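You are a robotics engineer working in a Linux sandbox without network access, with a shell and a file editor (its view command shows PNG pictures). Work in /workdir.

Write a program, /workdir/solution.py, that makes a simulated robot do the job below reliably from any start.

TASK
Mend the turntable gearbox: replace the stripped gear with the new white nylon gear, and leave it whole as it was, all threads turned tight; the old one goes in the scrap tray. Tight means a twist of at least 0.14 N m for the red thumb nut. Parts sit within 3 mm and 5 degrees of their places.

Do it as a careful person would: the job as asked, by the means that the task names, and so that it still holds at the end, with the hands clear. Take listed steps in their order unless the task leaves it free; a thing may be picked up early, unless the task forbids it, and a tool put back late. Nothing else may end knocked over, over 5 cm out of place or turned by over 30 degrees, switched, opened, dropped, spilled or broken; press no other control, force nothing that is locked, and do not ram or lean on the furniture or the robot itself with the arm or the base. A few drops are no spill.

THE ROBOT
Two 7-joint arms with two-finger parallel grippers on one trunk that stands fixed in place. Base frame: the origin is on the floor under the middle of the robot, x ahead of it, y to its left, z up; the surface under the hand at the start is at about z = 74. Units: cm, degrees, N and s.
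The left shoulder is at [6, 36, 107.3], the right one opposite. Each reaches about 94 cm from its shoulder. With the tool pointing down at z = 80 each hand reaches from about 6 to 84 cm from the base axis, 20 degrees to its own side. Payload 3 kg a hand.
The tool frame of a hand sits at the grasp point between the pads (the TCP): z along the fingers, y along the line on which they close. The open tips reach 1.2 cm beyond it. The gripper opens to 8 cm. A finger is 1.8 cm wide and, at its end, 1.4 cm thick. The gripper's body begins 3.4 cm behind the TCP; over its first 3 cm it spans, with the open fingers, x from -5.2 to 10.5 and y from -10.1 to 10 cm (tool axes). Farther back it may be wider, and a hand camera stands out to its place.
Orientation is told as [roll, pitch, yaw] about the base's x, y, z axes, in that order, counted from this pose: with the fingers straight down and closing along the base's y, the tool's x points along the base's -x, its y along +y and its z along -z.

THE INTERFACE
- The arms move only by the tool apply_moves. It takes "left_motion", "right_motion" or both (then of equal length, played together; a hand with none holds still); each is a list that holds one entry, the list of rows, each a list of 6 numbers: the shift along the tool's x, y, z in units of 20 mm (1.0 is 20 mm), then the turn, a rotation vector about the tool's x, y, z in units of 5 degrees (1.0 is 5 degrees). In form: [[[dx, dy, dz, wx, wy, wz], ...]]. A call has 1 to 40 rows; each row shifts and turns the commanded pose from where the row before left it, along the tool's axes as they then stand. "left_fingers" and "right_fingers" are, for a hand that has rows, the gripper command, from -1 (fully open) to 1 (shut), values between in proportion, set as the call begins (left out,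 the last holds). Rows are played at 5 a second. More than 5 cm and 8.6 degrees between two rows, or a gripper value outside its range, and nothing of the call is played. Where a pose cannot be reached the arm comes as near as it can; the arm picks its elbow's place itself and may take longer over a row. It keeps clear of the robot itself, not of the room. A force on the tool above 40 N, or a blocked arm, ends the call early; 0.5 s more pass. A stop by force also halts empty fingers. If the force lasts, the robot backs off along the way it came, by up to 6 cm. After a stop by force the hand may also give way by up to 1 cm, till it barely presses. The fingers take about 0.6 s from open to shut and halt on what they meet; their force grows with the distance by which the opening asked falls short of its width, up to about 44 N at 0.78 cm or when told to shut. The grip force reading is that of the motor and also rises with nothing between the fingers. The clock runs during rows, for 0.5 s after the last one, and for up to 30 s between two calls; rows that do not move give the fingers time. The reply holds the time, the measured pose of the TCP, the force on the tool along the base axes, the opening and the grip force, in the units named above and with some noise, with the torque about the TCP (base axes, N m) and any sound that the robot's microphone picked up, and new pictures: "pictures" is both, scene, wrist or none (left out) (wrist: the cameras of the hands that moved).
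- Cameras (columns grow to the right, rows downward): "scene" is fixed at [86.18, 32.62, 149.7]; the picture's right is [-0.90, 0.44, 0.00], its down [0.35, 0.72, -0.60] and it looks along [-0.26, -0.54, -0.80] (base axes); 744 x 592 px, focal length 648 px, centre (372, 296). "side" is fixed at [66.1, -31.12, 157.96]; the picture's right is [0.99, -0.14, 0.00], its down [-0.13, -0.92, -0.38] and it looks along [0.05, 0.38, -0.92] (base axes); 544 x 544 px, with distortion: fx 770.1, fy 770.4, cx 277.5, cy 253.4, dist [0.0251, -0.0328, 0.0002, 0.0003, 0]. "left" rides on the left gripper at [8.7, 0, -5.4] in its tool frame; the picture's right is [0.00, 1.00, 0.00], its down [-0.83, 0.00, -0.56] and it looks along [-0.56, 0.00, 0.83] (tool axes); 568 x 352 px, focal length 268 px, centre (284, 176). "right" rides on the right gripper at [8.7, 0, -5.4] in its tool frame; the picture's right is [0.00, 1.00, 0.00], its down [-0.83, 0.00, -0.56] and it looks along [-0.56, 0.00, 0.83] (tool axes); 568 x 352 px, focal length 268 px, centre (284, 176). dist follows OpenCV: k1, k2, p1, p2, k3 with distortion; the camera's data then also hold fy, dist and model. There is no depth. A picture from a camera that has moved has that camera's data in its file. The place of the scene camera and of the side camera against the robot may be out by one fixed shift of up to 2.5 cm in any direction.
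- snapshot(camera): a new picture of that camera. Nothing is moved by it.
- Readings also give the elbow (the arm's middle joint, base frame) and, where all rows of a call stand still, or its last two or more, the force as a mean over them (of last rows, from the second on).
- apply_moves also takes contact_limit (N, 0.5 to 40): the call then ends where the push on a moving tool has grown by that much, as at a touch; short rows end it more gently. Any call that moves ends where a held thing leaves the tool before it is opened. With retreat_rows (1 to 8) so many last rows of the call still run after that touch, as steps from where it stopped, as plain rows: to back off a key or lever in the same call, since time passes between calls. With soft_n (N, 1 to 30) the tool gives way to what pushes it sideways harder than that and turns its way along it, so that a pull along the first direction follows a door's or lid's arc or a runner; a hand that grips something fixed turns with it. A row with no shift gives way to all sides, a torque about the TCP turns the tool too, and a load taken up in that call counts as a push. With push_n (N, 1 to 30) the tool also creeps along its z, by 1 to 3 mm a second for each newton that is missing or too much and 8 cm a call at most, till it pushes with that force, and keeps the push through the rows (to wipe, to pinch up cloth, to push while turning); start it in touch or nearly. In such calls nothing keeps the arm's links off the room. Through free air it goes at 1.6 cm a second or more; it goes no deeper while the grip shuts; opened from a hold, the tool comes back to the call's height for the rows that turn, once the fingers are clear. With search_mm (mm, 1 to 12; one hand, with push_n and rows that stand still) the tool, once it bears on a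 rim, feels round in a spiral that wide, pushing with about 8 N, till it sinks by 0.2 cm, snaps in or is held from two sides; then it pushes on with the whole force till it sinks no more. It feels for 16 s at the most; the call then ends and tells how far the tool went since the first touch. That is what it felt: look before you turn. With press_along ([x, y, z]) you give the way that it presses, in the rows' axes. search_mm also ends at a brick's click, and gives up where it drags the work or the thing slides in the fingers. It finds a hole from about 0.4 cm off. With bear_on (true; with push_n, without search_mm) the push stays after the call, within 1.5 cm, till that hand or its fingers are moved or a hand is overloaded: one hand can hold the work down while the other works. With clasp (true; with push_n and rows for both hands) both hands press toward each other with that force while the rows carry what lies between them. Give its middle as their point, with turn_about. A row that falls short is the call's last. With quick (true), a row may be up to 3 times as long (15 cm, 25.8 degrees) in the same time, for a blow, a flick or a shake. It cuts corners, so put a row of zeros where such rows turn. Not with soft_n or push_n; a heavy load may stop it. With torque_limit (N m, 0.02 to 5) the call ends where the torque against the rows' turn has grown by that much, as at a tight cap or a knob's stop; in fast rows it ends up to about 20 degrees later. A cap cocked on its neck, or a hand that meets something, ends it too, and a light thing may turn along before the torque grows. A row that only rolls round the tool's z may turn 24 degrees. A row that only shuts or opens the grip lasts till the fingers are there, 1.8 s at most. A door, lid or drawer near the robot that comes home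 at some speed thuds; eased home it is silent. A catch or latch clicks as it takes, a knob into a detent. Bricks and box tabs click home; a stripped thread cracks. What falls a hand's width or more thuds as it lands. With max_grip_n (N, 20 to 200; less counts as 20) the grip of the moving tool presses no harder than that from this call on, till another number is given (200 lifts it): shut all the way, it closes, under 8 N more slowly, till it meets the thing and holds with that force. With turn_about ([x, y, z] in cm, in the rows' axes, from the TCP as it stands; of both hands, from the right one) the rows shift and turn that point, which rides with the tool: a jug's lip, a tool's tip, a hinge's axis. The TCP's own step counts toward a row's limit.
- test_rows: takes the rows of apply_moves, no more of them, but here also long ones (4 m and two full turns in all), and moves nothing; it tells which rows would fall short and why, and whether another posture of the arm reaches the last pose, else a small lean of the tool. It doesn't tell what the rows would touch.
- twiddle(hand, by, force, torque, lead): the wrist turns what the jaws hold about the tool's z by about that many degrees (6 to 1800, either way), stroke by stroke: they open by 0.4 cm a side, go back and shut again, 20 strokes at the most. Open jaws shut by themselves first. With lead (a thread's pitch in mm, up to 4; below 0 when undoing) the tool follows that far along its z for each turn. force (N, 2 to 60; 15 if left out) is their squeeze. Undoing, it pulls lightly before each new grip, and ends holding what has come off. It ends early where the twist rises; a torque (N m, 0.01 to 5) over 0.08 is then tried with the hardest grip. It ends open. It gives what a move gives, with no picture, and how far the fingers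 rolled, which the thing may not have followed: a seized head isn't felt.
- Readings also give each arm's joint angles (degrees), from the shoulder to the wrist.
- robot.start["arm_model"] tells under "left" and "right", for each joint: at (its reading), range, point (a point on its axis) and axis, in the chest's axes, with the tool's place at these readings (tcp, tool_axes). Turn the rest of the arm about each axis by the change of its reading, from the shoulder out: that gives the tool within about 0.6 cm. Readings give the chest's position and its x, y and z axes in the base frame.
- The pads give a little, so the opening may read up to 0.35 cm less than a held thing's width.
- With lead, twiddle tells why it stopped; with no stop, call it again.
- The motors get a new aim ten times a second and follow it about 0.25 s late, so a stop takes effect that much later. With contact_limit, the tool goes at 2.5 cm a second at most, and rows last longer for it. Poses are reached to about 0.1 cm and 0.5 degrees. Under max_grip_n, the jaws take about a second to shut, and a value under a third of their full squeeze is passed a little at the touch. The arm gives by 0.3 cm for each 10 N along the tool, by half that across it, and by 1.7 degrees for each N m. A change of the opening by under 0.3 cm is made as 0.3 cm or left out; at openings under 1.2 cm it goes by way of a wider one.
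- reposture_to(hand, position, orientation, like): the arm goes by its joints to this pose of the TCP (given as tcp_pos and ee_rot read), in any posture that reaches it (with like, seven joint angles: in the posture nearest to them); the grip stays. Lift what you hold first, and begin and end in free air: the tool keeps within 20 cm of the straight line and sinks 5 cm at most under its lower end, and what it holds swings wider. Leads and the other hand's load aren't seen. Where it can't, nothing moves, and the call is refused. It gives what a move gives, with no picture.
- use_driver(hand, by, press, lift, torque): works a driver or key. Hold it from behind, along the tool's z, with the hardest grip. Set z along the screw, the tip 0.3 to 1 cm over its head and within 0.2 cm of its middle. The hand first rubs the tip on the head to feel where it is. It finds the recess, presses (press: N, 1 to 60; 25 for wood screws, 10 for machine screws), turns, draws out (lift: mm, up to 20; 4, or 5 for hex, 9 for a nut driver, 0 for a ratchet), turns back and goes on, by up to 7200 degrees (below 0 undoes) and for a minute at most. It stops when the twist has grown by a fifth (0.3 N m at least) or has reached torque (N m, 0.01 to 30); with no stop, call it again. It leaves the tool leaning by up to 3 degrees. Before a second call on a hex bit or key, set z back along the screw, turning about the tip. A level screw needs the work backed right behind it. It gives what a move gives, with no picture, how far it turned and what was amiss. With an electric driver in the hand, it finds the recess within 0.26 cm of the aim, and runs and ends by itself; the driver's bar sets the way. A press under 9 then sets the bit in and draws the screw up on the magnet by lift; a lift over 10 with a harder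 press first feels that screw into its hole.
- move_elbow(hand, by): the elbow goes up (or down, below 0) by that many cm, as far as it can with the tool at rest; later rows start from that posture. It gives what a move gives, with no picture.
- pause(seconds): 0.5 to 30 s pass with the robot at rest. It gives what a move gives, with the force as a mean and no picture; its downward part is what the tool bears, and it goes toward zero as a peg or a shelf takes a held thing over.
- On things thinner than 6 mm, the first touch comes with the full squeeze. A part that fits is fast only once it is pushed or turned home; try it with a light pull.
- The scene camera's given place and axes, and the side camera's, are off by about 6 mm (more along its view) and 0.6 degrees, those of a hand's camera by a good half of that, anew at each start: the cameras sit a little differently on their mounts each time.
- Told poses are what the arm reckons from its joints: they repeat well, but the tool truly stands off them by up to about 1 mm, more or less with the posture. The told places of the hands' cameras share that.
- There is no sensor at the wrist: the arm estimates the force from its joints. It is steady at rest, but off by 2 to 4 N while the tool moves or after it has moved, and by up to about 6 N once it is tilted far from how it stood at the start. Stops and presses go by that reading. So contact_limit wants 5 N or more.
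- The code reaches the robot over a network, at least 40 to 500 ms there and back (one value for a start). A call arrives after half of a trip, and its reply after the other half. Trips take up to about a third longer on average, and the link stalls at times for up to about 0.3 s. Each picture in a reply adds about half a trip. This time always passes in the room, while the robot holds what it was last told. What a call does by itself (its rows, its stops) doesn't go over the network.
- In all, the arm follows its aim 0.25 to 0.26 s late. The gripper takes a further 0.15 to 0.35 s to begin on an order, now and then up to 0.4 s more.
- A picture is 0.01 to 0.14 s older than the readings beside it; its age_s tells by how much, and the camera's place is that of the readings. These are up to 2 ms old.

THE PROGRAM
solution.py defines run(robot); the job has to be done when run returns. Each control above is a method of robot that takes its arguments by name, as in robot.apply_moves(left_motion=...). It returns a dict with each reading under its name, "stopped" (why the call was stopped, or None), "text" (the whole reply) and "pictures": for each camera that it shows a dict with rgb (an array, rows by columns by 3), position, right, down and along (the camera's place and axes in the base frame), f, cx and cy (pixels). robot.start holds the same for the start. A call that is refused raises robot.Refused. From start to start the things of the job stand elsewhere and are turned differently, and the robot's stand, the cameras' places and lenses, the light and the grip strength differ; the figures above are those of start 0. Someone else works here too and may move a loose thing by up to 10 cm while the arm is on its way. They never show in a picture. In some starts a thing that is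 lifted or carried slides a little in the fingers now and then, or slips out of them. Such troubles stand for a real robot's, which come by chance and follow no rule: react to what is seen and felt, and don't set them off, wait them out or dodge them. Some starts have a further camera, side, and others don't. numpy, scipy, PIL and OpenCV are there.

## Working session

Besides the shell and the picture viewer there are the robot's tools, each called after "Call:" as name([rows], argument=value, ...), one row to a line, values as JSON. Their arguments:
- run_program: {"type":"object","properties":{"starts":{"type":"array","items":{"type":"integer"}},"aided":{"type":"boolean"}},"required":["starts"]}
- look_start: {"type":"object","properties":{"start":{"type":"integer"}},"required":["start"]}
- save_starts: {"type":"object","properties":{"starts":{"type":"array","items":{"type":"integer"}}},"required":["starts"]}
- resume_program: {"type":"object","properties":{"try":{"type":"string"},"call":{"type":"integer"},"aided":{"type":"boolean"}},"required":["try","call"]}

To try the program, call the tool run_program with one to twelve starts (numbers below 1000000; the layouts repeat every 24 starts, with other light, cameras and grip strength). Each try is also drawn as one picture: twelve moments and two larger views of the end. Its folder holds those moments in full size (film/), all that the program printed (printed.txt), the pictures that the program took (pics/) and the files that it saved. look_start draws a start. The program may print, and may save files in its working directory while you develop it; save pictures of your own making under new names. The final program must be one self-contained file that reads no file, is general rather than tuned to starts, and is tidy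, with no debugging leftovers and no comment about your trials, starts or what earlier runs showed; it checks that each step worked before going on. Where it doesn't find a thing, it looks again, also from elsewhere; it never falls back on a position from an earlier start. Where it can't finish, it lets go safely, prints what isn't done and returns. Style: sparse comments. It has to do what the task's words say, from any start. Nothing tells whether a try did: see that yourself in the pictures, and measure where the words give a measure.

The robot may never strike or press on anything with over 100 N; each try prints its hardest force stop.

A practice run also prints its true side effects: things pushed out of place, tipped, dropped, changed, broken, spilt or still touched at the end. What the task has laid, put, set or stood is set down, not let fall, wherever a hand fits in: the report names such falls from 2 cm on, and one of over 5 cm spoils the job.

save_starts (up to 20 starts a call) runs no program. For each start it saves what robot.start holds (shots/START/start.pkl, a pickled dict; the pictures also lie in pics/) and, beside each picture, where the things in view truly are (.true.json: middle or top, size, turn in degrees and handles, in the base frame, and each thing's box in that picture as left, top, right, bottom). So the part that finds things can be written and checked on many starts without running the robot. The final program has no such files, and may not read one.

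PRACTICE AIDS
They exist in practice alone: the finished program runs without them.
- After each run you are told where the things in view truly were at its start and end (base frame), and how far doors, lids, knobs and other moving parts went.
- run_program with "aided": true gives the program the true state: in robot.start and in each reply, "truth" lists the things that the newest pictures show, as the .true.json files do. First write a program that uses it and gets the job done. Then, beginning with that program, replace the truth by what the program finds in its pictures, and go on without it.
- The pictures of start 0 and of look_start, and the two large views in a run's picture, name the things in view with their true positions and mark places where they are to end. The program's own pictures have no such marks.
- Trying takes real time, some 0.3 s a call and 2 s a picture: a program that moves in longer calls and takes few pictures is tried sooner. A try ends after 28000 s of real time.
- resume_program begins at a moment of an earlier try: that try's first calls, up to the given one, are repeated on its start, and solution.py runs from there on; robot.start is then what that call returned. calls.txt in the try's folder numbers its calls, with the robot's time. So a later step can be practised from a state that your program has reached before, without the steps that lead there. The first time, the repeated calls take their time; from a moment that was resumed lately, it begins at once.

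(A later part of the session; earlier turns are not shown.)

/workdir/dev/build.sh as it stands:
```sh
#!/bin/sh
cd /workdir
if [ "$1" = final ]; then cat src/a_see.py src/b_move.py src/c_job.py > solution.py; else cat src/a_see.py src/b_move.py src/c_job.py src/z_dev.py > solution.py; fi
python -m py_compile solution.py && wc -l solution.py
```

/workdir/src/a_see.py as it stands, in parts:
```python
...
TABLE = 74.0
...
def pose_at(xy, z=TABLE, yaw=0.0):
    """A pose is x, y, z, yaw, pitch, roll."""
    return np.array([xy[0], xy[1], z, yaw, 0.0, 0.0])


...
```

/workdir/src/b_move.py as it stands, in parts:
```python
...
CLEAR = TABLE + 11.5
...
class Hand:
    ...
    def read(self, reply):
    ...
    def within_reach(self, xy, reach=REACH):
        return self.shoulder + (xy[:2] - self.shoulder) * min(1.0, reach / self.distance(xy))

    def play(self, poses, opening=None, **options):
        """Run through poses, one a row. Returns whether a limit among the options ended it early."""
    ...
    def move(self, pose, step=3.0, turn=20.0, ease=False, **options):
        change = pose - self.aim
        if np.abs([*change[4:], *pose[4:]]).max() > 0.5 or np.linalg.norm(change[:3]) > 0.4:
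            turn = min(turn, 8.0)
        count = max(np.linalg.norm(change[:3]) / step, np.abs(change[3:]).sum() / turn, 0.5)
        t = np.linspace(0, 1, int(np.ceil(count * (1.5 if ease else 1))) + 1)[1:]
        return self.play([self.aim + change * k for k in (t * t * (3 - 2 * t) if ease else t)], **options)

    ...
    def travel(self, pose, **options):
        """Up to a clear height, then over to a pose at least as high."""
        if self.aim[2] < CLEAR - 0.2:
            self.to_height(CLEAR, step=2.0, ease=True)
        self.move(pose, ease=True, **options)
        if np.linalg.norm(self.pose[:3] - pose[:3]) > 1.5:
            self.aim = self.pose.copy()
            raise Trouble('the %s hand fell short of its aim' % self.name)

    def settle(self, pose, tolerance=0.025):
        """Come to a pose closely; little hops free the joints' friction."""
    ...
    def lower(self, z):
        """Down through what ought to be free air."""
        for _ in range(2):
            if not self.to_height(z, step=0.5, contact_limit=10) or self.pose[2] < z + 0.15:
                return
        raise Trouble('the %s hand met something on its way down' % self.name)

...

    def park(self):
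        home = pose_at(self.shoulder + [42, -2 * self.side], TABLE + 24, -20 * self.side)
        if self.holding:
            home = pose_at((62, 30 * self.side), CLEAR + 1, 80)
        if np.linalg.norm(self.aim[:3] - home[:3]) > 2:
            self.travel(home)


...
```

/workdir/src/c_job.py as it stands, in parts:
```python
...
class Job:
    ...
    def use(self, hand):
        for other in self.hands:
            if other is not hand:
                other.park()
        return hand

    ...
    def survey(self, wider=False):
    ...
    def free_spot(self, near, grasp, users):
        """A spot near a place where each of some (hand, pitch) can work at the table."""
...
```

```bash
cd /workdir; cat src/c_job.py
```

```text
# ---------------------------------------------------------------- the job

PITCH = 0.1
TIGHT = 0.2
STUD_TOP = 6.8


class Job:
    def __init__(self, robot):
        self.left, self.right = self.hands = [Hand(robot, name) for name in ('left', 'right')]
        self.case = self.home = self.tray = self.room = None
        self.views = []
        self.seated = set(STUDS)
        self.loose = {}
        self.cover_grip = None

    def use(self, hand):
        for other in self.hands:
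            if other is not hand:
                other.park()
        return hand

    def nearest(self, xy):
        return min(self.hands, key=lambda hand: hand.distance(xy))

    def case_shapes(self):
        return BODY + [shape for stud in self.seated for shape in seated_nut(stud)]

    # ------------------------------------------------------------ looking

    def survey(self, wider=False):
        spots = [(58, 32), (72, 22), (58, 18), (58, 4)] + [(72, 6), (48, 12), (72, 40)] * wider
        self.views = []
        for hand in self.hands:
            if hand.holding is not COVER:
                self.use(hand)
                for x, y in spots:
                    hand.travel(pose_at((x, y * hand.side), TABLE + 26))
                    self.views.append(hand.look())
        self.map_table()

    def map_table(self):
        case, tray = find_case(self.views, self.case_shapes()), find_tray(self.views)
        if case is None or tray is None:
            raise Trouble('the %s is not in sight' % ('gearbox' if case is None else 'scrap tray'))
        self.case, self.tray = case, tray
        known = [placed(plate(19, 8.6, 3.8, 1), case), placed(plate(19, 6.2, 8.2, 1), case),
                 placed(plate(4.6, 6, 3.4, 1) + [-5, 5, 0], case), placed(plate(13, 10.5, 3.2, 1), tray)]
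        for part, pose in self.loose.items():
            found = self.identify(part, self.views)
            self.loose[part] = pose if found is None else found
        known += [placed(cylinder(2.6, 0, 2.4), pose) for pose in self.loose.values()]
        self.room = Room(self.views, known)

    def identify(self, part, views):
        """Where a loose part stands, leaving out its twin and the nuts on the gearbox."""
        twins = [pose for other, pose in self.loose.items() if other is not part and other.find is part.find]
        found = []
        for view in views:
            nuts = [view.hit(view.project(placed([[stud, 0, NUT_Z + 1]], self.case)), TABLE + 1)[0] for stud in self.seated]
            found += [f for f in part.find(view) if all(gap(f[0], other) > 1.5 for other in twins + nuts)]
        return best_of(found, 0)

    def calibrate(self):
        """Learn how each camera sits on its hand, from pictures taken while the hand turns over the gearbox."""
        for hand in self.hands:
            self.use(hand)
            xy = hand.within_reach(self.case, 76.5)
            views = []
            for turn in (105, 35, -35, -105):
                hand.travel(pose_at(xy, CLEAR + 0.5, hand.mid_yaw(xy) + turn * hand.side))
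                views.append(hand.look())
            guess = find_case(views, BODY)
            for pose in [self.case] + [guess] * (guess is not None):
                hand.eye.mount = np.zeros(6)
                pose, score = fit(views, self.case_shapes(), pose, FLAT, (24, 24, 16, 16, 12, 8, 8, 4, 4, 2, 2), True)
                if score > 0.65:
                    self.case = pose_at(pose, yaw=wrap(pose[3], self.case[3], 180))
                    break
            else:
                hand.eye.mount = np.zeros(6)
                raise Trouble('the gearbox does not match in the %s camera' % hand.name)

    def locate(self, hand):
        """Measure the gearbox's pose from straight above it. Returns the picture."""
        self.use(hand)
        for _ in range(4):
            xy, views = hand.within_reach(self.case), []
            yaw = hand.yaw_along(xy, self.case[3])
            for turn in (wrap(yaw + 90, hand.mid_yaw(xy), 180), yaw):
                hand.travel(pose_at(xy, CLEAR + 0.5, turn))
                views.append(hand.look())
            pose = best_of([fit(views, self.case_shapes(), self.case, FLAT, reaches)
                            for reaches in ((4, 4, 2, 2), (16, 12, 8, 4, 2, 2))], 0.55)
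            if pose is None:
                self.survey()
                self.use(hand)
                continue
            moved, self.case = gap(pose, self.case), pose
            if moved < 0.6:
                return views
        raise Trouble('the gearbox cannot be located')

    # ------------------------------------------------------------ planning

    def fields(self, without=None, case=True, tray=True):
        low = [placed(cylinder(1.8, 0), pose) for part, pose in self.loose.items() if part is not without]
        low += [placed(TRAY[0].points, self.tray)] * tray
        low += [placed(CASE_PLAN, self.case), placed(MOTOR_PLAN, self.case)] * case
        return self.room.with_things(low, [placed(COVER_PLAN, self.case)] * case)

    def approach(self, hand, xy, z, opening, fields, pitch=None):
        """The least crowded pose of the hand at a spot, and its cost. It leans, by pitch only, where reach asks it."""
        lean = max(0.0, (hand.distance(xy) - REACH) / 0.29)
        options = []
        for yaw in hand.mid_yaw(xy) + np.arange(-135, 136, 7.5):
            outward = np.cos(np.radians(yaw - hand.bearing(xy)))
            tilt = -lean / (outward or 1e-9) if pitch is None else pitch
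            if abs(tilt) <= 32:
                cost = crowding(fields, np.array([xy[:2]]), z, yaw, tilt, opening)[0]
                options.append((cost + 0.02 * abs(tilt) + 0.002 * abs(yaw - hand.bearing(xy)),
                                np.array([xy[0], xy[1], z, yaw, tilt, 0])))
        return min(options, key=lambda o: o[0]) if options else (np.inf, None)

    def free_spot(self, near, grasp, users):
        """A spot near a place where each of some (hand, pitch) can work at the table."""
        fields = self.fields()
        spots = near[:2] + np.array(list(itertools.product(np.arange(-36, 36.1, 1.5), repeat=2)))
        keep = (value_at(fields[0], spots) > 4.0) & (value_at(self.room.inland, spots) > 3.5)
        for hand, _ in users:
            reach = np.linalg.norm(spots - hand.shoulder, axis=1)
            keep &= (reach > 48) & (reach < REACH - 2)
        spots = spots[keep]
        if not len(spots):
            raise Trouble('there is no free spot on the table')
        cost = 0.1 * np.linalg.norm(spots - near[:2], axis=1)
        cost += 0.3 * np.maximum(6 - value_at(self.room.inland, spots), 0) + 0.3 * np.maximum(5.5 - value_at(fields[0], spots), 0)
        for hand, pitch in users:
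            cost += 2 * np.min([crowding(fields, spots, TABLE + grasp.height, hand.mid_yaw(near) + turn, pitch, grasp.opening + 1)
                                for turn in range(-105, 106, 15)], axis=0)
        return spots[np.argmin(cost)]

    def workable(self, pose, reach):
        return (all(hand.distance(pose) < reach for hand in self.hands) and
                all(self.nearest(along(pose, stud)).distance(along(pose, stud)) < reach for stud in STUDS))

    def work_place(self):
        """The nearest place to which the gearbox can slide so that both hands can work on it."""
        field = self.fields(case=False)[0]
        plan = np.array([[x, y, 0] for x in np.linspace(-8.5, 8.5, 9) for y in (-3.4, 0, 3.4)] + [*MOTOR_PLAN])
        plan = placed(plan, self.case)
        room = min(2.0, value_at(field, plan).min() - 0.3)
        options = []
        for shift in itertools.product(np.arange(-18, 18.1, 0.5), repeat=2):
            shift = np.array([*shift, 0])
            if self.workable(self.case + [*shift, 0, 0, 0], REACH - 1):
                way = plan + np.linspace(0, 1, 12)[:, None, None] * shift
                squeeze = np.maximum(room - value_at(field, way), 0).max()
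                overhang = (value_at(self.room.inland, plan + shift) < 1).sum()
                if overhang <= 6:
                    options.append((np.linalg.norm(shift) + 10 * squeeze + overhang, shift))
        if not options:
            raise Trouble('there is no room for the gearbox within reach')
        return self.case + [*min(options, key=lambda o: o[0])[1], 0, 0, 0]

    # ------------------------------------------------------------ loose parts

    def sight(self, hand, part):
        """Hover over a loose part till it is seen under the hand. Returns the pose in which to take it."""
        grasp = part
        for _ in range(5):
            pose = self.approach(hand, self.loose[part], TABLE + grasp.height, grasp.opening, self.fields(part))[1]
            if pose is None:
                raise Trouble('the %s is out of reach' % part.name)
            self.use(hand).travel(np.array([*pose[:2], CLEAR, *pose[3:]]), opening=grasp.opening)
            found = self.identify(part, [hand.look()])
            if found is None:
                self.survey()
                raise Trouble('the %s is not where it was' % part.name)
            self.loose[part] = found
            if gap(found, pose) < 1.0:
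                return np.array([*found[:2], *pose[2:]])
        raise Trouble('the %s cannot be located' % part.name)

    def pick(self, hand, part):
        """Take a loose part. Returns its pose as the fingers shut on it."""
        pose = self.sight(hand, part)
        above = pose + [0, 0, 2.2, 0, 0, 0]
        hand.move(np.array([*pose[:2], *hand.aim[2:]]))
        hand.lower(above[2])
        found = self.identify(part, [hand.look()])
        if found is not None and gap(found, pose) > 0.5:
            self.loose[part] = found
            raise Trouble('the %s has been moved' % part.name)
        hand.lower(pose[2] + 0.3)
        hand.settle(pose, 0.04)
        hand.grip(part)
        return self.loose[part]

    def set_down(self, hand, xy, floor, fields):
        """Stand what a hand holds on a surface, and let go."""
        grasp = hand.holding
        z = floor + grasp.height
        pose = self.approach(hand, xy, z, grasp.opening, fields, hand.aim[4] * (abs(hand.aim[4]) > 1.5))[1]
        hand.travel(np.array([*pose[:2], CLEAR, *pose[3:]]))
        hand.lower(z + 1.0)
        hand.look()
        if hand.touch(z - 0.7) < z - 0.6:
            raise Trouble('the %s found nothing to stand on' % grasp.name)
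        hand.release()
        hand.to_height(hand.aim[2] + 2.5, step=0.8)

    def put_aside(self, hand, part, users=()):
        pitch = hand.aim[4] * (abs(hand.aim[4]) > 1.5)
        self.loose.pop(part, None)
        spot = self.free_spot(hand.pose, part, [(hand, pitch)] + [(other, 0.0) for other in users])
        self.loose[part] = pose_at(spot)
        self.set_down(hand, spot, TABLE, self.fields(part))

    def bring(self, part, hand):
        """Have a loose part stand where a hand can take it upright."""
        for _ in range(3):
            xy, grasp = self.loose[part], part
            costs = [self.approach(h, xy, TABLE + grasp.height, grasp.opening, self.fields(part))[0] for h in self.hands]
            if hand.distance(xy) < REACH - 0.5 and costs[self.hands.index(hand)] < min(costs) + 2:
                return
            free = [h for h in self.hands if not h.holding]
            porter = min(free, key=lambda h: costs[self.hands.index(h)])
            self.pick(porter, part)
            self.put_aside(porter, part, [hand])
        raise Trouble('the %s cannot be brought within reach' % part.name)

    # ------------------------------------------------------------ steps

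    def prepare(self):
        self.loose = {}
        self.survey()
        self.calibrate()
        gear = self.identify(NEW_GEAR, self.views)
        if gear is None:
            raise Trouble('the new gear is not in sight')
        case, self.loose[NEW_GEAR] = self.case, gear
        self.map_table()
        self.case = case

    def slide_case(self, goal):
        """Ease the gearbox over the table by its cover, which the nuts hold."""
        hand = min(self.hands, key=lambda h: max(h.distance(self.case), h.distance(goal)))
        self.locate(hand)
        x = min(np.arange(-4, 4.1, 0.25), key=lambda x: abs(x + 0.5) + 10 * max(
            0, max(hand.distance(along(p, x)) for p in (self.case, goal)) - REACH - 0.7))
        yaw = hand.yaw_along(self.case, self.case[3])
        hand.travel(pose_at(along(self.case, x), CLEAR, yaw), opening=COVER.opening)
        hand.lower(TABLE + COVER_Z + COVER.height)
        hand.grip(COVER, 200)
        start, lifted = hand.pose[2], hand.aim[2] + 0.6
        try:
            hand.to_height(lifted, step=0.2)
            hand.move(pose_at(along(goal, x), lifted, yaw + wrap(goal[3] - self.case[3])), step=0.6, turn=2.0, ease=True)
            self.case = goal.copy()
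        finally:
            hand.to_height(start, step=0.2)
            if hand.holding:
                hand.release()
        self.locate(hand)

    def draw_near(self):
        for _ in range(3):
            if self.workable(self.case, REACH):
                if self.home is not None:
                    self.calibrate()
                return
            goal = self.work_place()
            if self.home is None:
                self.home = self.case.copy()
            self.slide_case(goal)
        raise Trouble('the gearbox stays out of reach')

    def stroke(self, hand, part, xy, z, sense):
        """Wind the wrist back, take a fresh grip on a nut and turn it: sense 1 undoes. Returns the angle turned."""
        if hand.holding:
            hand.release()
        hand.move(pose_at(xy, z, hand.mid_yaw(xy) - sense * SWING))
        hand.grip(part, 25)
        start = hand.pose[3]
        hand.shift(sense * PITCH * 2 * SWING / 360, sense * 2 * SWING, **({'torque_limit': 0.25} if sense < 0 else {}))
        return abs(hand.pose[3] - start)

    def over_nut(self, hand, stud, z, yaw):
        self.locate(hand)
        xy = along(self.case, stud)
        hand.travel(pose_at(xy, CLEAR, hand.mid_yaw(xy) + yaw), opening=NUT_PART.opening)
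        hand.lower(z + 0.3)
        hand.settle(pose_at(xy, z, hand.aim[3]), 0.05)
        return xy

    def take_nut_off(self, stud):
        part, hand = NUTS[stud], self.nearest(along(self.case, stud))
        if stud in self.seated:
            z = TABLE + NUT_Z + part.height + 0.1
            xy = self.over_nut(hand, stud, z, -SWING)
            hand.grip(part)
            hand.shift(0, 45, turn=5.0)
            hand.shift(0, 2 * SWING - 45)
            angle = 2 * SWING
            while angle < 1900 or hand.is_anchored():
                if angle > 4000:
                    hand.release()
                    raise Trouble('the %s does not come off' % part.name)
                angle += self.stroke(hand, part, xy, z + min(PITCH * angle / 360, 0.6) - 0.1, 1)
            self.seated.discard(stud)
            self.loose[part] = hand.pose.copy()
        if hand.holding is part:
            self.put_aside(hand, part)
        self.sight(hand, part)

    def take_cover_off(self):
        hand = self.left
        self.locate(hand)
        x = -0.8 * np.cos(np.radians(hand.aim[3] - self.case[3]))
        pose = pose_at(along(self.case, x), TABLE + COVER_Z + COVER.height, hand.yaw_along(self.case, self.case[3]))
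        hand.travel(np.array([*pose[:2], CLEAR, *pose[3:]]), opening=COVER.opening)
        hand.lower(pose[2] + 0.3)
        hand.settle(pose, 0.04)
        hand.grip(COVER)
        self.cover_grip = (hand.pose[:3] - self.case[:3]) @ turned(self.case[3])
        hand.shift(1.8, step=0.2)
        self.locate(hand)

    def scrap_old_gear(self):
        hand = self.right
        self.locate(hand)
        pose = pose_at(along(self.case, AXLE), TABLE + DECK + NEW_GEAR.height, hand.yaw_along(self.case, self.case[3]))
        hand.travel(np.array([*pose[:2], CLEAR, *pose[3:]]), opening=NEW_GEAR.opening)
        hand.lower(pose[2] + 0.3)
        hand.settle(pose, 0.04)
        hand.grip(OLD_GEAR)
        hand.shift(3.2, step=0.4)
        for _ in range(4):
            xy = hand.within_reach(self.tray)
            hand.travel(pose_at(xy, CLEAR + 2, hand.yaw_along(xy, hand.bearing(xy))))
            tray = find_tray([hand.look()])
            if tray is None:
                self.survey()
                continue
            moved, self.tray = gap(tray, self.tray), tray
            if moved < 1.0:
                break
        self.set_down(hand, hand.within_reach(self.tray), TABLE + 0.4, self.fields(tray=False))

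    def seat(self, hand, pose, hover):
        """Lower a held part over its pins, feeling for them if it lands on top."""
        home = pose[2] + 0.3 * (hover - pose[2])
        for _ in range(3):
            hand.move(np.array([*pose[:2], *hand.aim[2:3], *pose[3:]]))
            hand.lower(hover + 0.6)
            hand.settle(np.array([*pose[:2], hover + 0.3, *pose[3:]]))
            if hand.touch(pose[2] - 0.25) < home:
                return
            hand.play([hand.aim.copy()] * 3, push_n=8, search_mm=5)
            if hand.pose[2] < home or hand.touch(pose[2] - 0.25) < home:
                return
            hand.to_height(hover + 0.8, step=0.3)
        raise Trouble('the %s does not go home' % hand.holding.name)

    def fit_new_gear(self):
        hand = self.right
        if hand.holding:
            self.put_aside(hand, hand.holding)
        self.bring(NEW_GEAR, hand)
        gear = self.pick(hand, NEW_GEAR)
        offset = (gear[:3] - hand.pose[:3]) @ turned(hand.pose[3]) * [1, 0, 1]
        teeth = gear[3] - hand.pose[3]
        hand.look()
        self.locate(hand)
        yaw = wrap(self.case[3] - teeth, hand.aim[3], 360 / TEETH)
        place = placed([AXLE, 0, DECK], self.case) - turned(yaw) @ offset
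        self.seat(hand, pose_at(place, place[2], yaw), place[2] + 2.8)
        hand.release()
        del self.loose[NEW_GEAR]
        hand.shift(2.0, step=0.5)

    def put_cover_on(self):
        hand = self.left
        self.locate(hand)
        place = placed(self.cover_grip * [1, 0, 1], self.case)
        self.seat(hand, pose_at(place, place[2], hand.yaw_along(self.case, self.case[3])), place[2] + 1.7)
        hand.release()
        hand.shift(2.0, step=0.5)

    def start_nut(self, hand, stud):
        """Set a held nut on its stud and turn it till a pull shows that the thread has caught."""
        for _ in range(4):
            self.locate(hand)
            xy = along(self.case, stud)
            z = TABLE + STUD_TOP - 0.1 + NUT_PART.height
            hand.travel(pose_at(xy, CLEAR, hand.mid_yaw(xy) + SWING))
            hand.lower(z + 1.0)
            hand.settle(pose_at(xy, z + 0.7, hand.aim[3]))
            if hand.touch(z - 0.6) < z - 0.45:
                continue
            hand.shift(-0.1)
            hand.shift(-PITCH * 2 * SWING / 360, -2 * SWING, turn=10.0)
            if hand.is_anchored():
                return xy
        raise Trouble('the %s does not catch its thread' % NUTS[stud].name)

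    def put_nut_on(self, stud):
        part = NUTS[stud]
        hand = self.nearest(along(self.case, stud))
        if hand.holding:
            self.put_aside(hand, hand.holding)
        self.bring(part, hand)
        self.pick(hand, part)
        xy = self.start_nut(hand, stud)
        self.seated.add(stud)
        del self.loose[part]
        angle, z = 2 * SWING, TABLE + STUD_TOP + part.height
        for _ in range(12):
            if angle < 1750:
                angle += self.stroke(hand, part, xy, z - PITCH * angle / 360, -1)
        hand.release()
        hand.settle(pose_at(xy, TABLE + NUT_Z + part.height + 0.2, hand.mid_yaw(xy)), 0.05)
        firm = 0
        for _ in range(8):
            stopped, rolled = hand.twiddle(by=720, force=25, torque=TIGHT, lead=10 * PITCH)
            firm = firm + 1 if 'torque' in stopped else 0
            if firm > 1 and rolled < 45:
                break
        else:
            raise Trouble('the %s does not get tight' % part.name)
        hand.jaws(NUT_PART.opening)
        hand.settle(pose_at(xy, TABLE + NUT_Z + NUT_PART.height + 0.1, hand.mid_yaw(xy)), 0.05)
        hand.grip(NUT_PART, 40)
        hand.shift(0, -20, turn=2.0)
        hand.release()
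        hand.shift(2.0, step=0.5)
        hand.look()

    def put_back(self):
        if self.home is not None:
            self.slide_case(self.home)

    def finish(self):
        for hand in self.hands:
            hand.to_height(max(hand.aim[2], CLEAR))
        for hand in self.hands:
            hand.park()


def run(robot):
    job = Job(robot)
    steps = [('find the parts', job.prepare), ('bring the gearbox within reach', job.draw_near)]
    steps += [('take the %s off' % NUTS[stud].name, lambda stud=stud: job.take_nut_off(stud)) for stud in STUDS]
    steps += [('fetch the new gear', lambda: job.bring(NEW_GEAR, job.right)), ('take the cover off', job.take_cover_off),
              ('scrap the stripped gear', job.scrap_old_gear), ('fit the new gear', job.fit_new_gear),
              ('put the cover on', job.put_cover_on)]
    steps += [('put the %s on' % NUTS[stud].name, lambda stud=stud: job.put_nut_on(stud)) for stud in STUDS]
    steps += [('put the gearbox back', job.put_back)]
    for name, step in steps:
        for attempt in range(3):
            try:
                step()
                break
            except Trouble as trouble:
                reason = trouble
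                if 'slipped' in str(trouble):
                    job.survey()
                    job.finish()
                    return
        else:
            print('Not done: %s (%s)' % (name, reason))
            break
    job.finish()
```

```bash
cd /workdir; ls runs | tail -8; for s in 0 2 6; do echo == $s; grep -E "^END|TROUBLE" runs/025_start$s/log.txt; grep -c . runs/025_start$s/log.txt; done; grep -B12 -A6 "TROUBLE" runs/025_start2/log.txt | cut -c1-230
```

```text
024_start5
024_start6
024_start7
024_start8
024_start9
025_start0
025_start2
025_start6
== 0
    TROUBLE sight the right hand was stopped: stopped in row 22 (right hand): the force on the tool passed its limit at 44 N (the readings are from after the stop) (hand on the other arm); the commanded pose is now the measured one
    TROUBLE sight the right hand fell short of its aim
    TROUBLE sight the right hand was stopped: stopped in row 2 (right hand): the force on the tool passed its limit at 50 N (the readings are from after the stop) (hand on the other arm); the commanded pose is now the measured one
END sim 567 real 869 calls 321 pics 47 troubles 3
409
== 2
  TROUBLE locate the left hand fell short of its aim
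END sim 1321 real 2017 calls 490 pics 52 troubles 1
626
== 6
END sim 1084 real 1663 calls 485 pics 52 troubles 0
620
    #298 601 r  [66.55, -2.36, 82.49] [-0.2, 0.1, -10.5] F [0.7, -0.4, -0.2] w 1.43 33.1  
    #299 602 r  [66.6, -2.38, 82.56] [-0.1, 0.1, -10.5] F [0.8, -0.7, 0.1] w 1.43 33.6  
    #300 605 r  [66.62, -2.43, 81.81] [-0.2, 0.1, -10.5] F [0.1, -3.0, 1.8] w 1.43 33.8 contact_limit=6.00 stopped in row 9 (right hand): the force on the tool changed by as much as was asked; the commanded pose now lies on the ro
    #301 607 r  [66.62, -2.43, 81.81] [-0.1, 0.1, -10.5] F [-0.1, -2.9, 1.9] w 1.43 33.6 contact_limit=6.00 stopped in row 4 (right hand): the force on the tool changed by as much as was asked; the commanded pose now lies on the r
    #302 611 r  [66.6, -2.48, 79.45] [0.1, -0.2, -10.5] F [0.1, -0.8, 1.4] w 1.43 33.3 push_n=8.00 search_mm=5.00 the right tool went since the first touch: [-0.02, -0.07, -2.34] | stopped in row 3 (right hand): it sank and bears 
  #303 612 r  [66.6, -2.48, 79.44] [0.1, -0.2, -10.5] F [0.0, -0.8, 0.4] w 2.83 0.1 fingers=0.30 
  #304 614 r  [66.63, -2.5, 81.41] [0.1, -0.1, -10.5] F [0.2, -2.1, -0.1] w 2.83 0.0  
> put_cover_on
  > locate left
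    #305 616 r  [66.58, -2.52, 85.5] [0.1, -0.2, -10.5] F [1.6, 0.3, -1.9] w 2.83 0.1  
    #306 621 r  [47.94, -34.04, 97.83] [0.0, -0.5, 20.0] F [1.0, -0.1, 0.1] w 2.83 0.0  
    #307 629 l  [68.39, -1.24, 85.94] [-1.2, -1.0, -100.4] F [0.8, 1.0, -2.5] w 4.33 38.9  
  TROUBLE locate the left hand fell short of its aim
> put_cover_on
  > locate left
    #308 630 l  [66.53, -2.37, 86.0] [0.0, -0.2, -103.5] F [-1.5, -2.3, 0.3] w 4.33 39.4  
    #310 PIC 41 left HELD gearbox [ 0.81  0.07 -0.21] tilt 0 white(66.7, -2.5, 78.4, -75.0, 0) cover(66.4, -3.2, 85.8, -103.0, 0)
    #311 634 l  [66.54, -2.39, 86.09] [-0.2, -0.2, -13.8] F [1.3, 1.3, -0.7] w 4.33 38.3  
    #313 PIC 42 left HELD gearbox [ 0.87  0.   -0.26] tilt 0 cover(67.4, -2.6, 85.8, -13.0, 0)
```

```bash
cd /workdir; grep -B28 -A3 "TROUBLE" runs/025_start0/log.txt | cut -c1-230 | head -60; grep -h "HELD" runs/025_start{0,2,6}/log.txt | sed 's/ *#/#/' | cut -c1-70
```

```text
    #295 PIC 45 right cover(62.0, 30.8, 86.4, 80.0, 0)
    fit [70.23 -6.63 74.    5.32  0.    0.  ] 0.68
    fit [70.23 -6.63 74.    5.3   0.    0.  ] 0.68
  < locate [view,view] case [70.23 -6.63  5.32]
  #296 520 r  [70.3, -6.44, 85.6] [0.0, -0.3, 5.4] F [1.9, 0.6, 0.7] w 2.77 0.1 fingers=0.30 
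  #297 522 r  [70.33, -6.41, 79.88] [0.0, -0.3, 5.4] F [1.8, 0.9, 0.6] w 2.77 0.0 contact_limit=10.00 
  #298 523 r  [70.34, -6.43, 79.64] [0.0, -0.3, 5.4] F [1.4, 1.9, 0.1] w 2.77 0.0  
  #299 524 r  [70.46, -6.5, 79.55] [0.2, 0.1, 5.4] F [1.2, 0.1, 0.3] w 2.77 0.1  
  #300 526 r  [70.52, -6.64, 79.48] [0.2, 0.1, 5.4] F [1.0, 2.4, -2.3] w 2.77 0.0  
  #301 527 r  [70.5, -6.59, 79.49] [0.0, -0.3, 5.4] F [2.5, 1.5, -0.7] w 1.35 43.8 max_grip_n=40.00 fingers=1.00 
  #302 529 r  [70.53, -6.61, 82.74] [0.0, -0.3, 5.4] F [1.3, 0.3, -0.7] w 1.35 44.2  
  #303 530 r  [70.53, -6.6, 85.53] [-0.2, 0.2, 5.4] F [0.5, 0.0, -1.3] w 1.35 43.9  
  #304 533 r  [79.03, -19.42, 87.6] [-0.1, 0.1, 12.6] F [1.3, 1.4, -2.2] w 1.35 43.8  
  #306 PIC 46 right HELD stripped [-0.1  0.1 -1.1] tilt 0 stripped(78.9, -19.3, 86.5, 13.0, 0)
  > set_down right [ 79.1 -19.3] 74.40 [arr,arr]
    #307 538 r  [79.07, -19.27, 85.57] [0.2, -0.2, -76.9] F [1.3, 0.2, -1.1] w 1.35 43.9  
    #308 542 r  [79.07, -19.34, 77.55] [0.2, -0.2, -76.9] F [1.1, 0.3, 1.6] w 1.35 44.2 contact_limit=10.00 
    #310 PIC 47 right HELD stripped [-0.13  0.06 -1.05] tilt 0 stripped(79.1, -19.2, 76.5, -76.0, 0)
    #311 547 r  [79.14, -19.29, 76.49] [0.2, -0.2, -76.8] F [-1.1, 0.8, 0.0] w 1.35 43.9 contact_limit=6.00 stopped in row 15 (right hand): the force on the tool changed by as much as was asked; the commanded pose now lies on the 
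    #312 548 r  [79.11, -19.31, 76.49] [0.2, -0.2, -76.8] F [1.6, 0.1, 0.7] w 1.35 43.6 contact_limit=6.00 stopped in row 4 (right hand): the force on the tool changed by as much as was asked; the commanded pose now lies on the ro
    #313 550 r  [79.11, -19.31, 76.49] [0.2, -0.2, -76.8] F [1.5, 0.2, 0.3] w 2.75 0.0 fingers=0.30 
    #314 551 r  [79.04, -19.34, 78.91] [0.2, -0.2, -76.8] F [0.9, 1.1, -0.7] w 2.75 0.0  
> fit_new_gear
  > bring new gear right
  > pick right new gear
    > sight right new gear
      #315 553 r  [79.12, -19.34, 85.48] [0.2, -0.2, -76.8] F [3.1, 0.2, -0.8] w 2.75 0.0  
      #316 558 r  [64.24, 11.98, 85.46] [4.2, 1.0, 33.9] F [3.9, -1.1, -1.0] w 2.75 0.2 fingers=0.30 stopped in row 22 (right hand): the force on the tool passed its limit at 44 N (the readings are from after the stop) (hand on th
    TROUBLE sight the right hand was stopped: stopped in row 22 (right hand): the force on the tool passed its limit at 44 N (the readings are from after the stop) (hand on the other arm); the commanded pose is now the measured on
> fit_new_gear
  > bring new gear right
  > pick right new gear
    > sight right new gear
      #317 559 r  [63.26, 13.76, 85.49] [2.7, 0.3, 40.5] F [27.4, -19.8, -1.2] w 2.75 0.0 fingers=0.30 
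    TROUBLE sight the right hand fell short of its aim
> fit_new_gear
  > bring new gear right
  > pick right new gear
    > sight right new gear
      #318 560 r  [63.16, 13.96, 85.43] [4.0, 0.5, 40.4] F [6.1, 0.0, -3.2] w 2.75 0.2 fingers=0.30 stopped in row 2 (right hand): the force on the tool passed its limit at 50 N (the readings are from after the stop) (hand on the 
    TROUBLE sight the right hand was stopped: stopped in row 2 (right hand): the force on the tool passed its limit at 50 N (the readings are from after the stop) (hand on the other arm); the commanded pose is now the measured one
> finish
  #319 560 l  [60.66, 31.49, 86.12] [-7.7, 3.3, 68.0] F [-0.9, 0.1, -0.8] w 4.36 44.9  
  #320 561 r  [63.22, 13.87, 85.55] [2.4, 0.1, 40.8] F [0.8, -1.5, -1.4] w 2.75 0.1  
#157 PIC 31 right HELD thumb [ 0.08  0.02 -0.97] tilt 0 case(69.9, -4.
#234 PIC 35 right HELD thumb [-0.19  0.05 -1.23] tilt 1 case(69.9, -4.
#264 PIC 39 left HELD nylon [-0.01  0.08 -1.11] tilt 0 white(61.7, 15.
#285 PIC 42 left HELD gearbox [ 0.69 -0.   -0.21] tilt 0 cover(70.1, -
#288 PIC 43 left HELD gearbox [ 0.75  0.06 -0.24] tilt 0 cover(70.8, -
#306 PIC 46 right HELD stripped [-0.1  0.1 -1.1] tilt 0 stripped(78.9,
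#310 PIC 47 right HELD stripped [-0.13  0.06 -1.05] tilt 0 stripped(79
#110 PIC 19 right HELD thumb [-0.1  -0.05 -1.05] tilt 0 case(66.7, -0.
#182 PIC 23 right HELD thumb [ 0.14  0.   -1.15] tilt 0 case(66.8, -0.
#212 PIC 27 left HELD nylon [ 0.11 -0.04 -1.19] tilt 0 white(60.5, 15.
#238 PIC 30 left HELD gearbox [ 0.85  0.02 -0.15] tilt 0 cover(66.2, -
#241 PIC 31 left HELD gearbox [ 0.84 -0.01 -0.21] tilt 0 cover(67.2, -
#258 PIC 34 right HELD stripped [-0.06 -0.03 -1.1 ] tilt 0 stripped(70
#262 PIC 35 right HELD stripped [-0.08 -0.01 -1.12] tilt 0 stripped(70
#286 PIC 38 right HELD nylon [ 0.08  0.06 -1.05] tilt 0 white(60.6, 15
#290 PIC 39 right HELD nylon [ 0.15  0.06 -1.04] tilt 1 white(66.3, -2
#293 PIC 40 right HELD nylon [ 0.05 -0.05 -1.12] tilt 1 white(66.4, -2
#310 PIC 41 left HELD gearbox [ 0.81  0.07 -0.21] tilt 0 white(66.7, -
#313 PIC 42 left HELD gearbox [ 0.87  0.   -0.26] tilt 0 cover(67.4, -
#346 PIC 45 right HELD thumb [-0.1  -0.02 -0.71] tilt 0 nut(66.3, -2.4
#349 PIC 46 right HELD thumb [-0.13  0.04 -0.63] tilt 0 nut(66.2, -2.2
#428 PIC 50 right HELD thumb [-0.15  0.01 -0.69] tilt 0 nut(66.4, -2.5
#431 PIC 51 right HELD thumb [-0.18  0.   -0.69] tilt 0 nut(66.3, -2.2
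#118 PIC 19 left HELD thumb [-0.06 -0.02 -1.15] tilt 0 case(69.5, 9.8,
#186 PIC 23 left HELD thumb [ 0.19 -0.07 -1.07] tilt 0 case(69.4, 9.8,
#210 PIC 27 left HELD nylon [-0.03 -0.04 -1.08] tilt 0 white(60.2, -2.
#231 PIC 30 left HELD gearbox [ 0.71  0.   -0.12] tilt 1 cover(69.5, 7
#234 PIC 31 left HELD gearbox [ 0.81 -0.02 -0.13] tilt 0 cover(70.3, 8
#256 PIC 34 right HELD stripped [ 0.52  0.06 -1.06] tilt 0 cover(62.1,
#260 PIC 35 right HELD stripped [ 0.51  0.04 -1.14] tilt 0 stripped(78
#279 PIC 38 right HELD nylon [ 0.    0.13 -1.09] tilt 0 white(60.2, -2
#283 PIC 39 right HELD nylon [ 0.03  0.13 -1.04] tilt 0 white(69.4, 8.
#286 PIC 40 right HELD nylon [-0.06  0.01 -1.1 ] tilt 0 white(69.5, 8.
#305 PIC 41 left HELD gearbox [ 0.71  0.02 -0.16] tilt 0 white(69.7, 8
#308 PIC 42 left HELD gearbox [ 0.72  0.02 -0.17] tilt 0 cover(70.2, 8
#342 PIC 45 left HELD thumb [-0.04 -0.06 -0.68] tilt 0 nut(69.4, 8.1, 
#345 PIC 46 left HELD thumb [-0.02 -0.06 -0.67] tilt 0 nut(69.4, 8.0, 
#419 PIC 50 left HELD thumb [ 0.05  0.06 -0.66] tilt 0 nut(69.5, 8.0, 
#422 PIC 51 left HELD thumb [ 0.06 -0.03 -0.63] tilt 0 nut(69.5, 8.0, 
```

```bash
cd /workdir; python - <<'E'
import re
p='src/b_move.py'; s=open(p).read()
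s=s.replace("""        self.move(pose, ease=True, **options)
        if np.linalg.norm(self.pose[:3] - pose[:3]) > 1.5:
            self.aim = self.pose.copy()
""","""        self.move(pose, ease=True, **options)
        if np.linalg.norm(self.pose[:3] - pose[:3]) > 0.5:
            self.play([pose] * 5)
        if np.linalg.norm(self.pose[:3] - pose[:3]) > 1.5:
            self.aim = self.pose.copy()
""")
s=s.replace("""    def park(self):
        home = pose_at(self.shoulder + [42, -2 * self.side], TABLE + 24, -20 * self.side)
        if self.holding:
            home = pose_at((62, 30 * self.side), CLEAR + 1, 80)
        if np.linalg.norm(self.aim[:3] - home[:3]) > 2:
            self.travel(home)
""","""    def park(self, beyond=0.0):
        \"\"\"Keep out of the way of the other hand's work at this y; with a load, stay over the table.\"\"\"
        y = self.side * max(34, self.side * beyond + 26)
        home = pose_at((64, y), CLEAR, -90 * self.side) if self.holding else pose_at((48, y), TABLE + 24, -20 * self.side)
        if abs(self.aim[0] - home[0]) + abs(self.aim[2] - home[2]) > 2 or self.side * (y - self.aim[1]) > 0.5:
            self.travel(home)
""")
open(p,'w').write(s)
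p='src/c_job.py'; s=open(p).read()
s=s.replace("""    def use(self, hand):
        for other in self.hands:
            if other is not hand:
                other.park()
        return hand
""","""    def use(self, hand, place=(0, 0)):
        for other in self.hands:
            if other is not hand:
                other.park(place[1])
        return hand
""")
s=s.replace("""        self.use(hand)
        for _ in range(4):
            xy, views = hand.within_reach(self.case), []
""","""        for _ in range(4):
            xy, views = self.use(hand, self.case).within_reach(self.case), []
""")
s=s.replace("""                self.survey()
                self.use(hand)
                continue""","""                self.survey()
                continue""")
s=s.replace("self.use(hand).travel(np.array([*pose[:2], CLEAR, *pose[3:]]), opening=grasp.opening)","self.use(hand, pose).travel(np.array([*pose[:2], CLEAR, *pose[3:]]), opening=grasp.opening)")
s=s.replace("""        hand.travel(np.array([*pose[:2], CLEAR, *pose[3:]]))
        hand.lower(z + 1.0)""","""        self.use(hand, pose).travel(np.array([*pose[:2], CLEAR, *pose[3:]]))
        hand.lower(z + 1.0)""")
s=s.replace("spot = self.free_spot(hand.pose, part,","spot = self.free_spot(self.case if users else hand.pose, part,")
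s=s.replace("""            self.use(hand)
            xy = hand.within_reach(self.case, 76.5)""","""            xy = self.use(hand, self.case).within_reach(self.case, 76.5)""")
open(p,'w').write(s)
E
python dev/lint.py; dev/build.sh; cat summ.txt | head -30 | cut -c1-200
```

```text
undefined set()
no attr set()
unused set()
1136 solution.py
== 0 ['scene', 'right', 'left', 'side'] [57.08, 14.54, 100.26] [57.89, -25.14, 109.05] [0.0, 0.01, 107.29] [ 86.18  32.62 149.7 ]
    black gear (83.1, -5.9, 78.4) [3.1, 3.1, 2.0] 3.0 [77.4, 79.4]
    blue t-shirt (74.5, 28.4, 76.6) None None None
    brass gear (76.4, -6.3, 78.4) [2.9, 2.9, 2.0] 3.0 [77.4, 79.4]
    gearbox case (79.3, -4.3, 77.4) [17.0, 10.4, 6.8] 3.0 [74.0, 80.8]
    gearbox cover (79.4, -6.1, 79.8) [17.0, 4.4, 0.6] 3.0 [79.5, 80.1]
    orange t-shirt (76.5, -36.5, 76.6) None None None
    rack jaw (88.5, 7.5, 76.5) [6.2, 2.8, 5.0] 165.0 [74.0, 79.0]
    red thumb nut (72.2, -6.5, 80.9) [2.2, 2.2, 1.6] 3.0 [80.1, 81.7]
    red thumb nut (86.6, -5.8, 80.9) [2.2, 2.2, 1.6] 3.0 [80.1, 81.7]
    scrap tray (79.2, -19.2, 75.4) [11.0, 8.5, 2.8] -90.0 [74.0, 76.8]
    stripped gear (79.7, -6.1, 78.4) [3.5, 3.5, 2.0] 3.0 [77.4, 79.4]
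    white nylon gear (76.8, 10.8, 75.0) [3.5, 3.5, 2.0] -8.0 [74.0, 76.0]
== 1 ['scene', 'right', 'left', 'side'] [53.03, 22.41, 109.6] [47.86, -24.79, 107.7] [0.01, 0.0, 107.3] [ 93.64 -39.12 145.15]
    black gear (69.7, -6.7, 78.4) [3.1, 3.1, 2.0] -15.0 [77.4, 79.4]
    blue t-shirt (74.5, 28.4, 76.6) None None None
    brass gear (63.2, -5.0, 78.4) [2.9, 2.9, 2.0] -15.0 [77.4, 79.4]
    gearbox case (66.6, -4.0, 77.4) [17.0, 10.4, 6.8] -15.0 [74.0, 80.8]
    gearbox cover (66.1, -5.8, 79.8) [17.0, 4.4, 0.6] -15.0 [79.5, 80.1]
    orange t-shirt (76.5, -36.5, 76.6) None None None
    red thumb nut (59.2, -3.9, 80.9) [2.2, 2.2, 1.6] -15.0 [80.1, 81.7]
    red thumb nut (73.1, -7.6, 80.9) [2.2, 2.2, 1.6] -15.0 [80.1, 81.7]
    scrap tray (71.9, -18.5, 75.4) [11.0, 8.5, 2.8] -88.0 [74.0, 76.8]
    stripped gear (66.4, -5.8, 78.4) [3.5, 3.5, 2.0] -15.0 [77.4, 79.4]
    white nylon gear (78.6, 9.5, 75.0) [3.5, 3.5, 2.0] 0.0 [74.0, 76.0]
== 2 ['scene', 'right', 'left', 'side'] [57.34, 17.81, 106.55] [59.45, -30.34, 99.89] [-0.0, -0.01, 107.27] [ 90.98 -41.45 149.05]
    black gear (70.0, -3.3, 78.4) [3.1, 3.1, 2.0] -14.0 [77.4, 79.4]
    blue t-shirt (74.5, 28.4, 76.6) None None None
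    brass gear (63.4, -1.7, 78.4) [2.9, 2.9, 2.0] -14.0 [77.4, 79.4]
    gearbox case (66.8, -0.7, 77.4) [17.0, 10.4, 6.8] -14.0 [74.0, 80.8]
```

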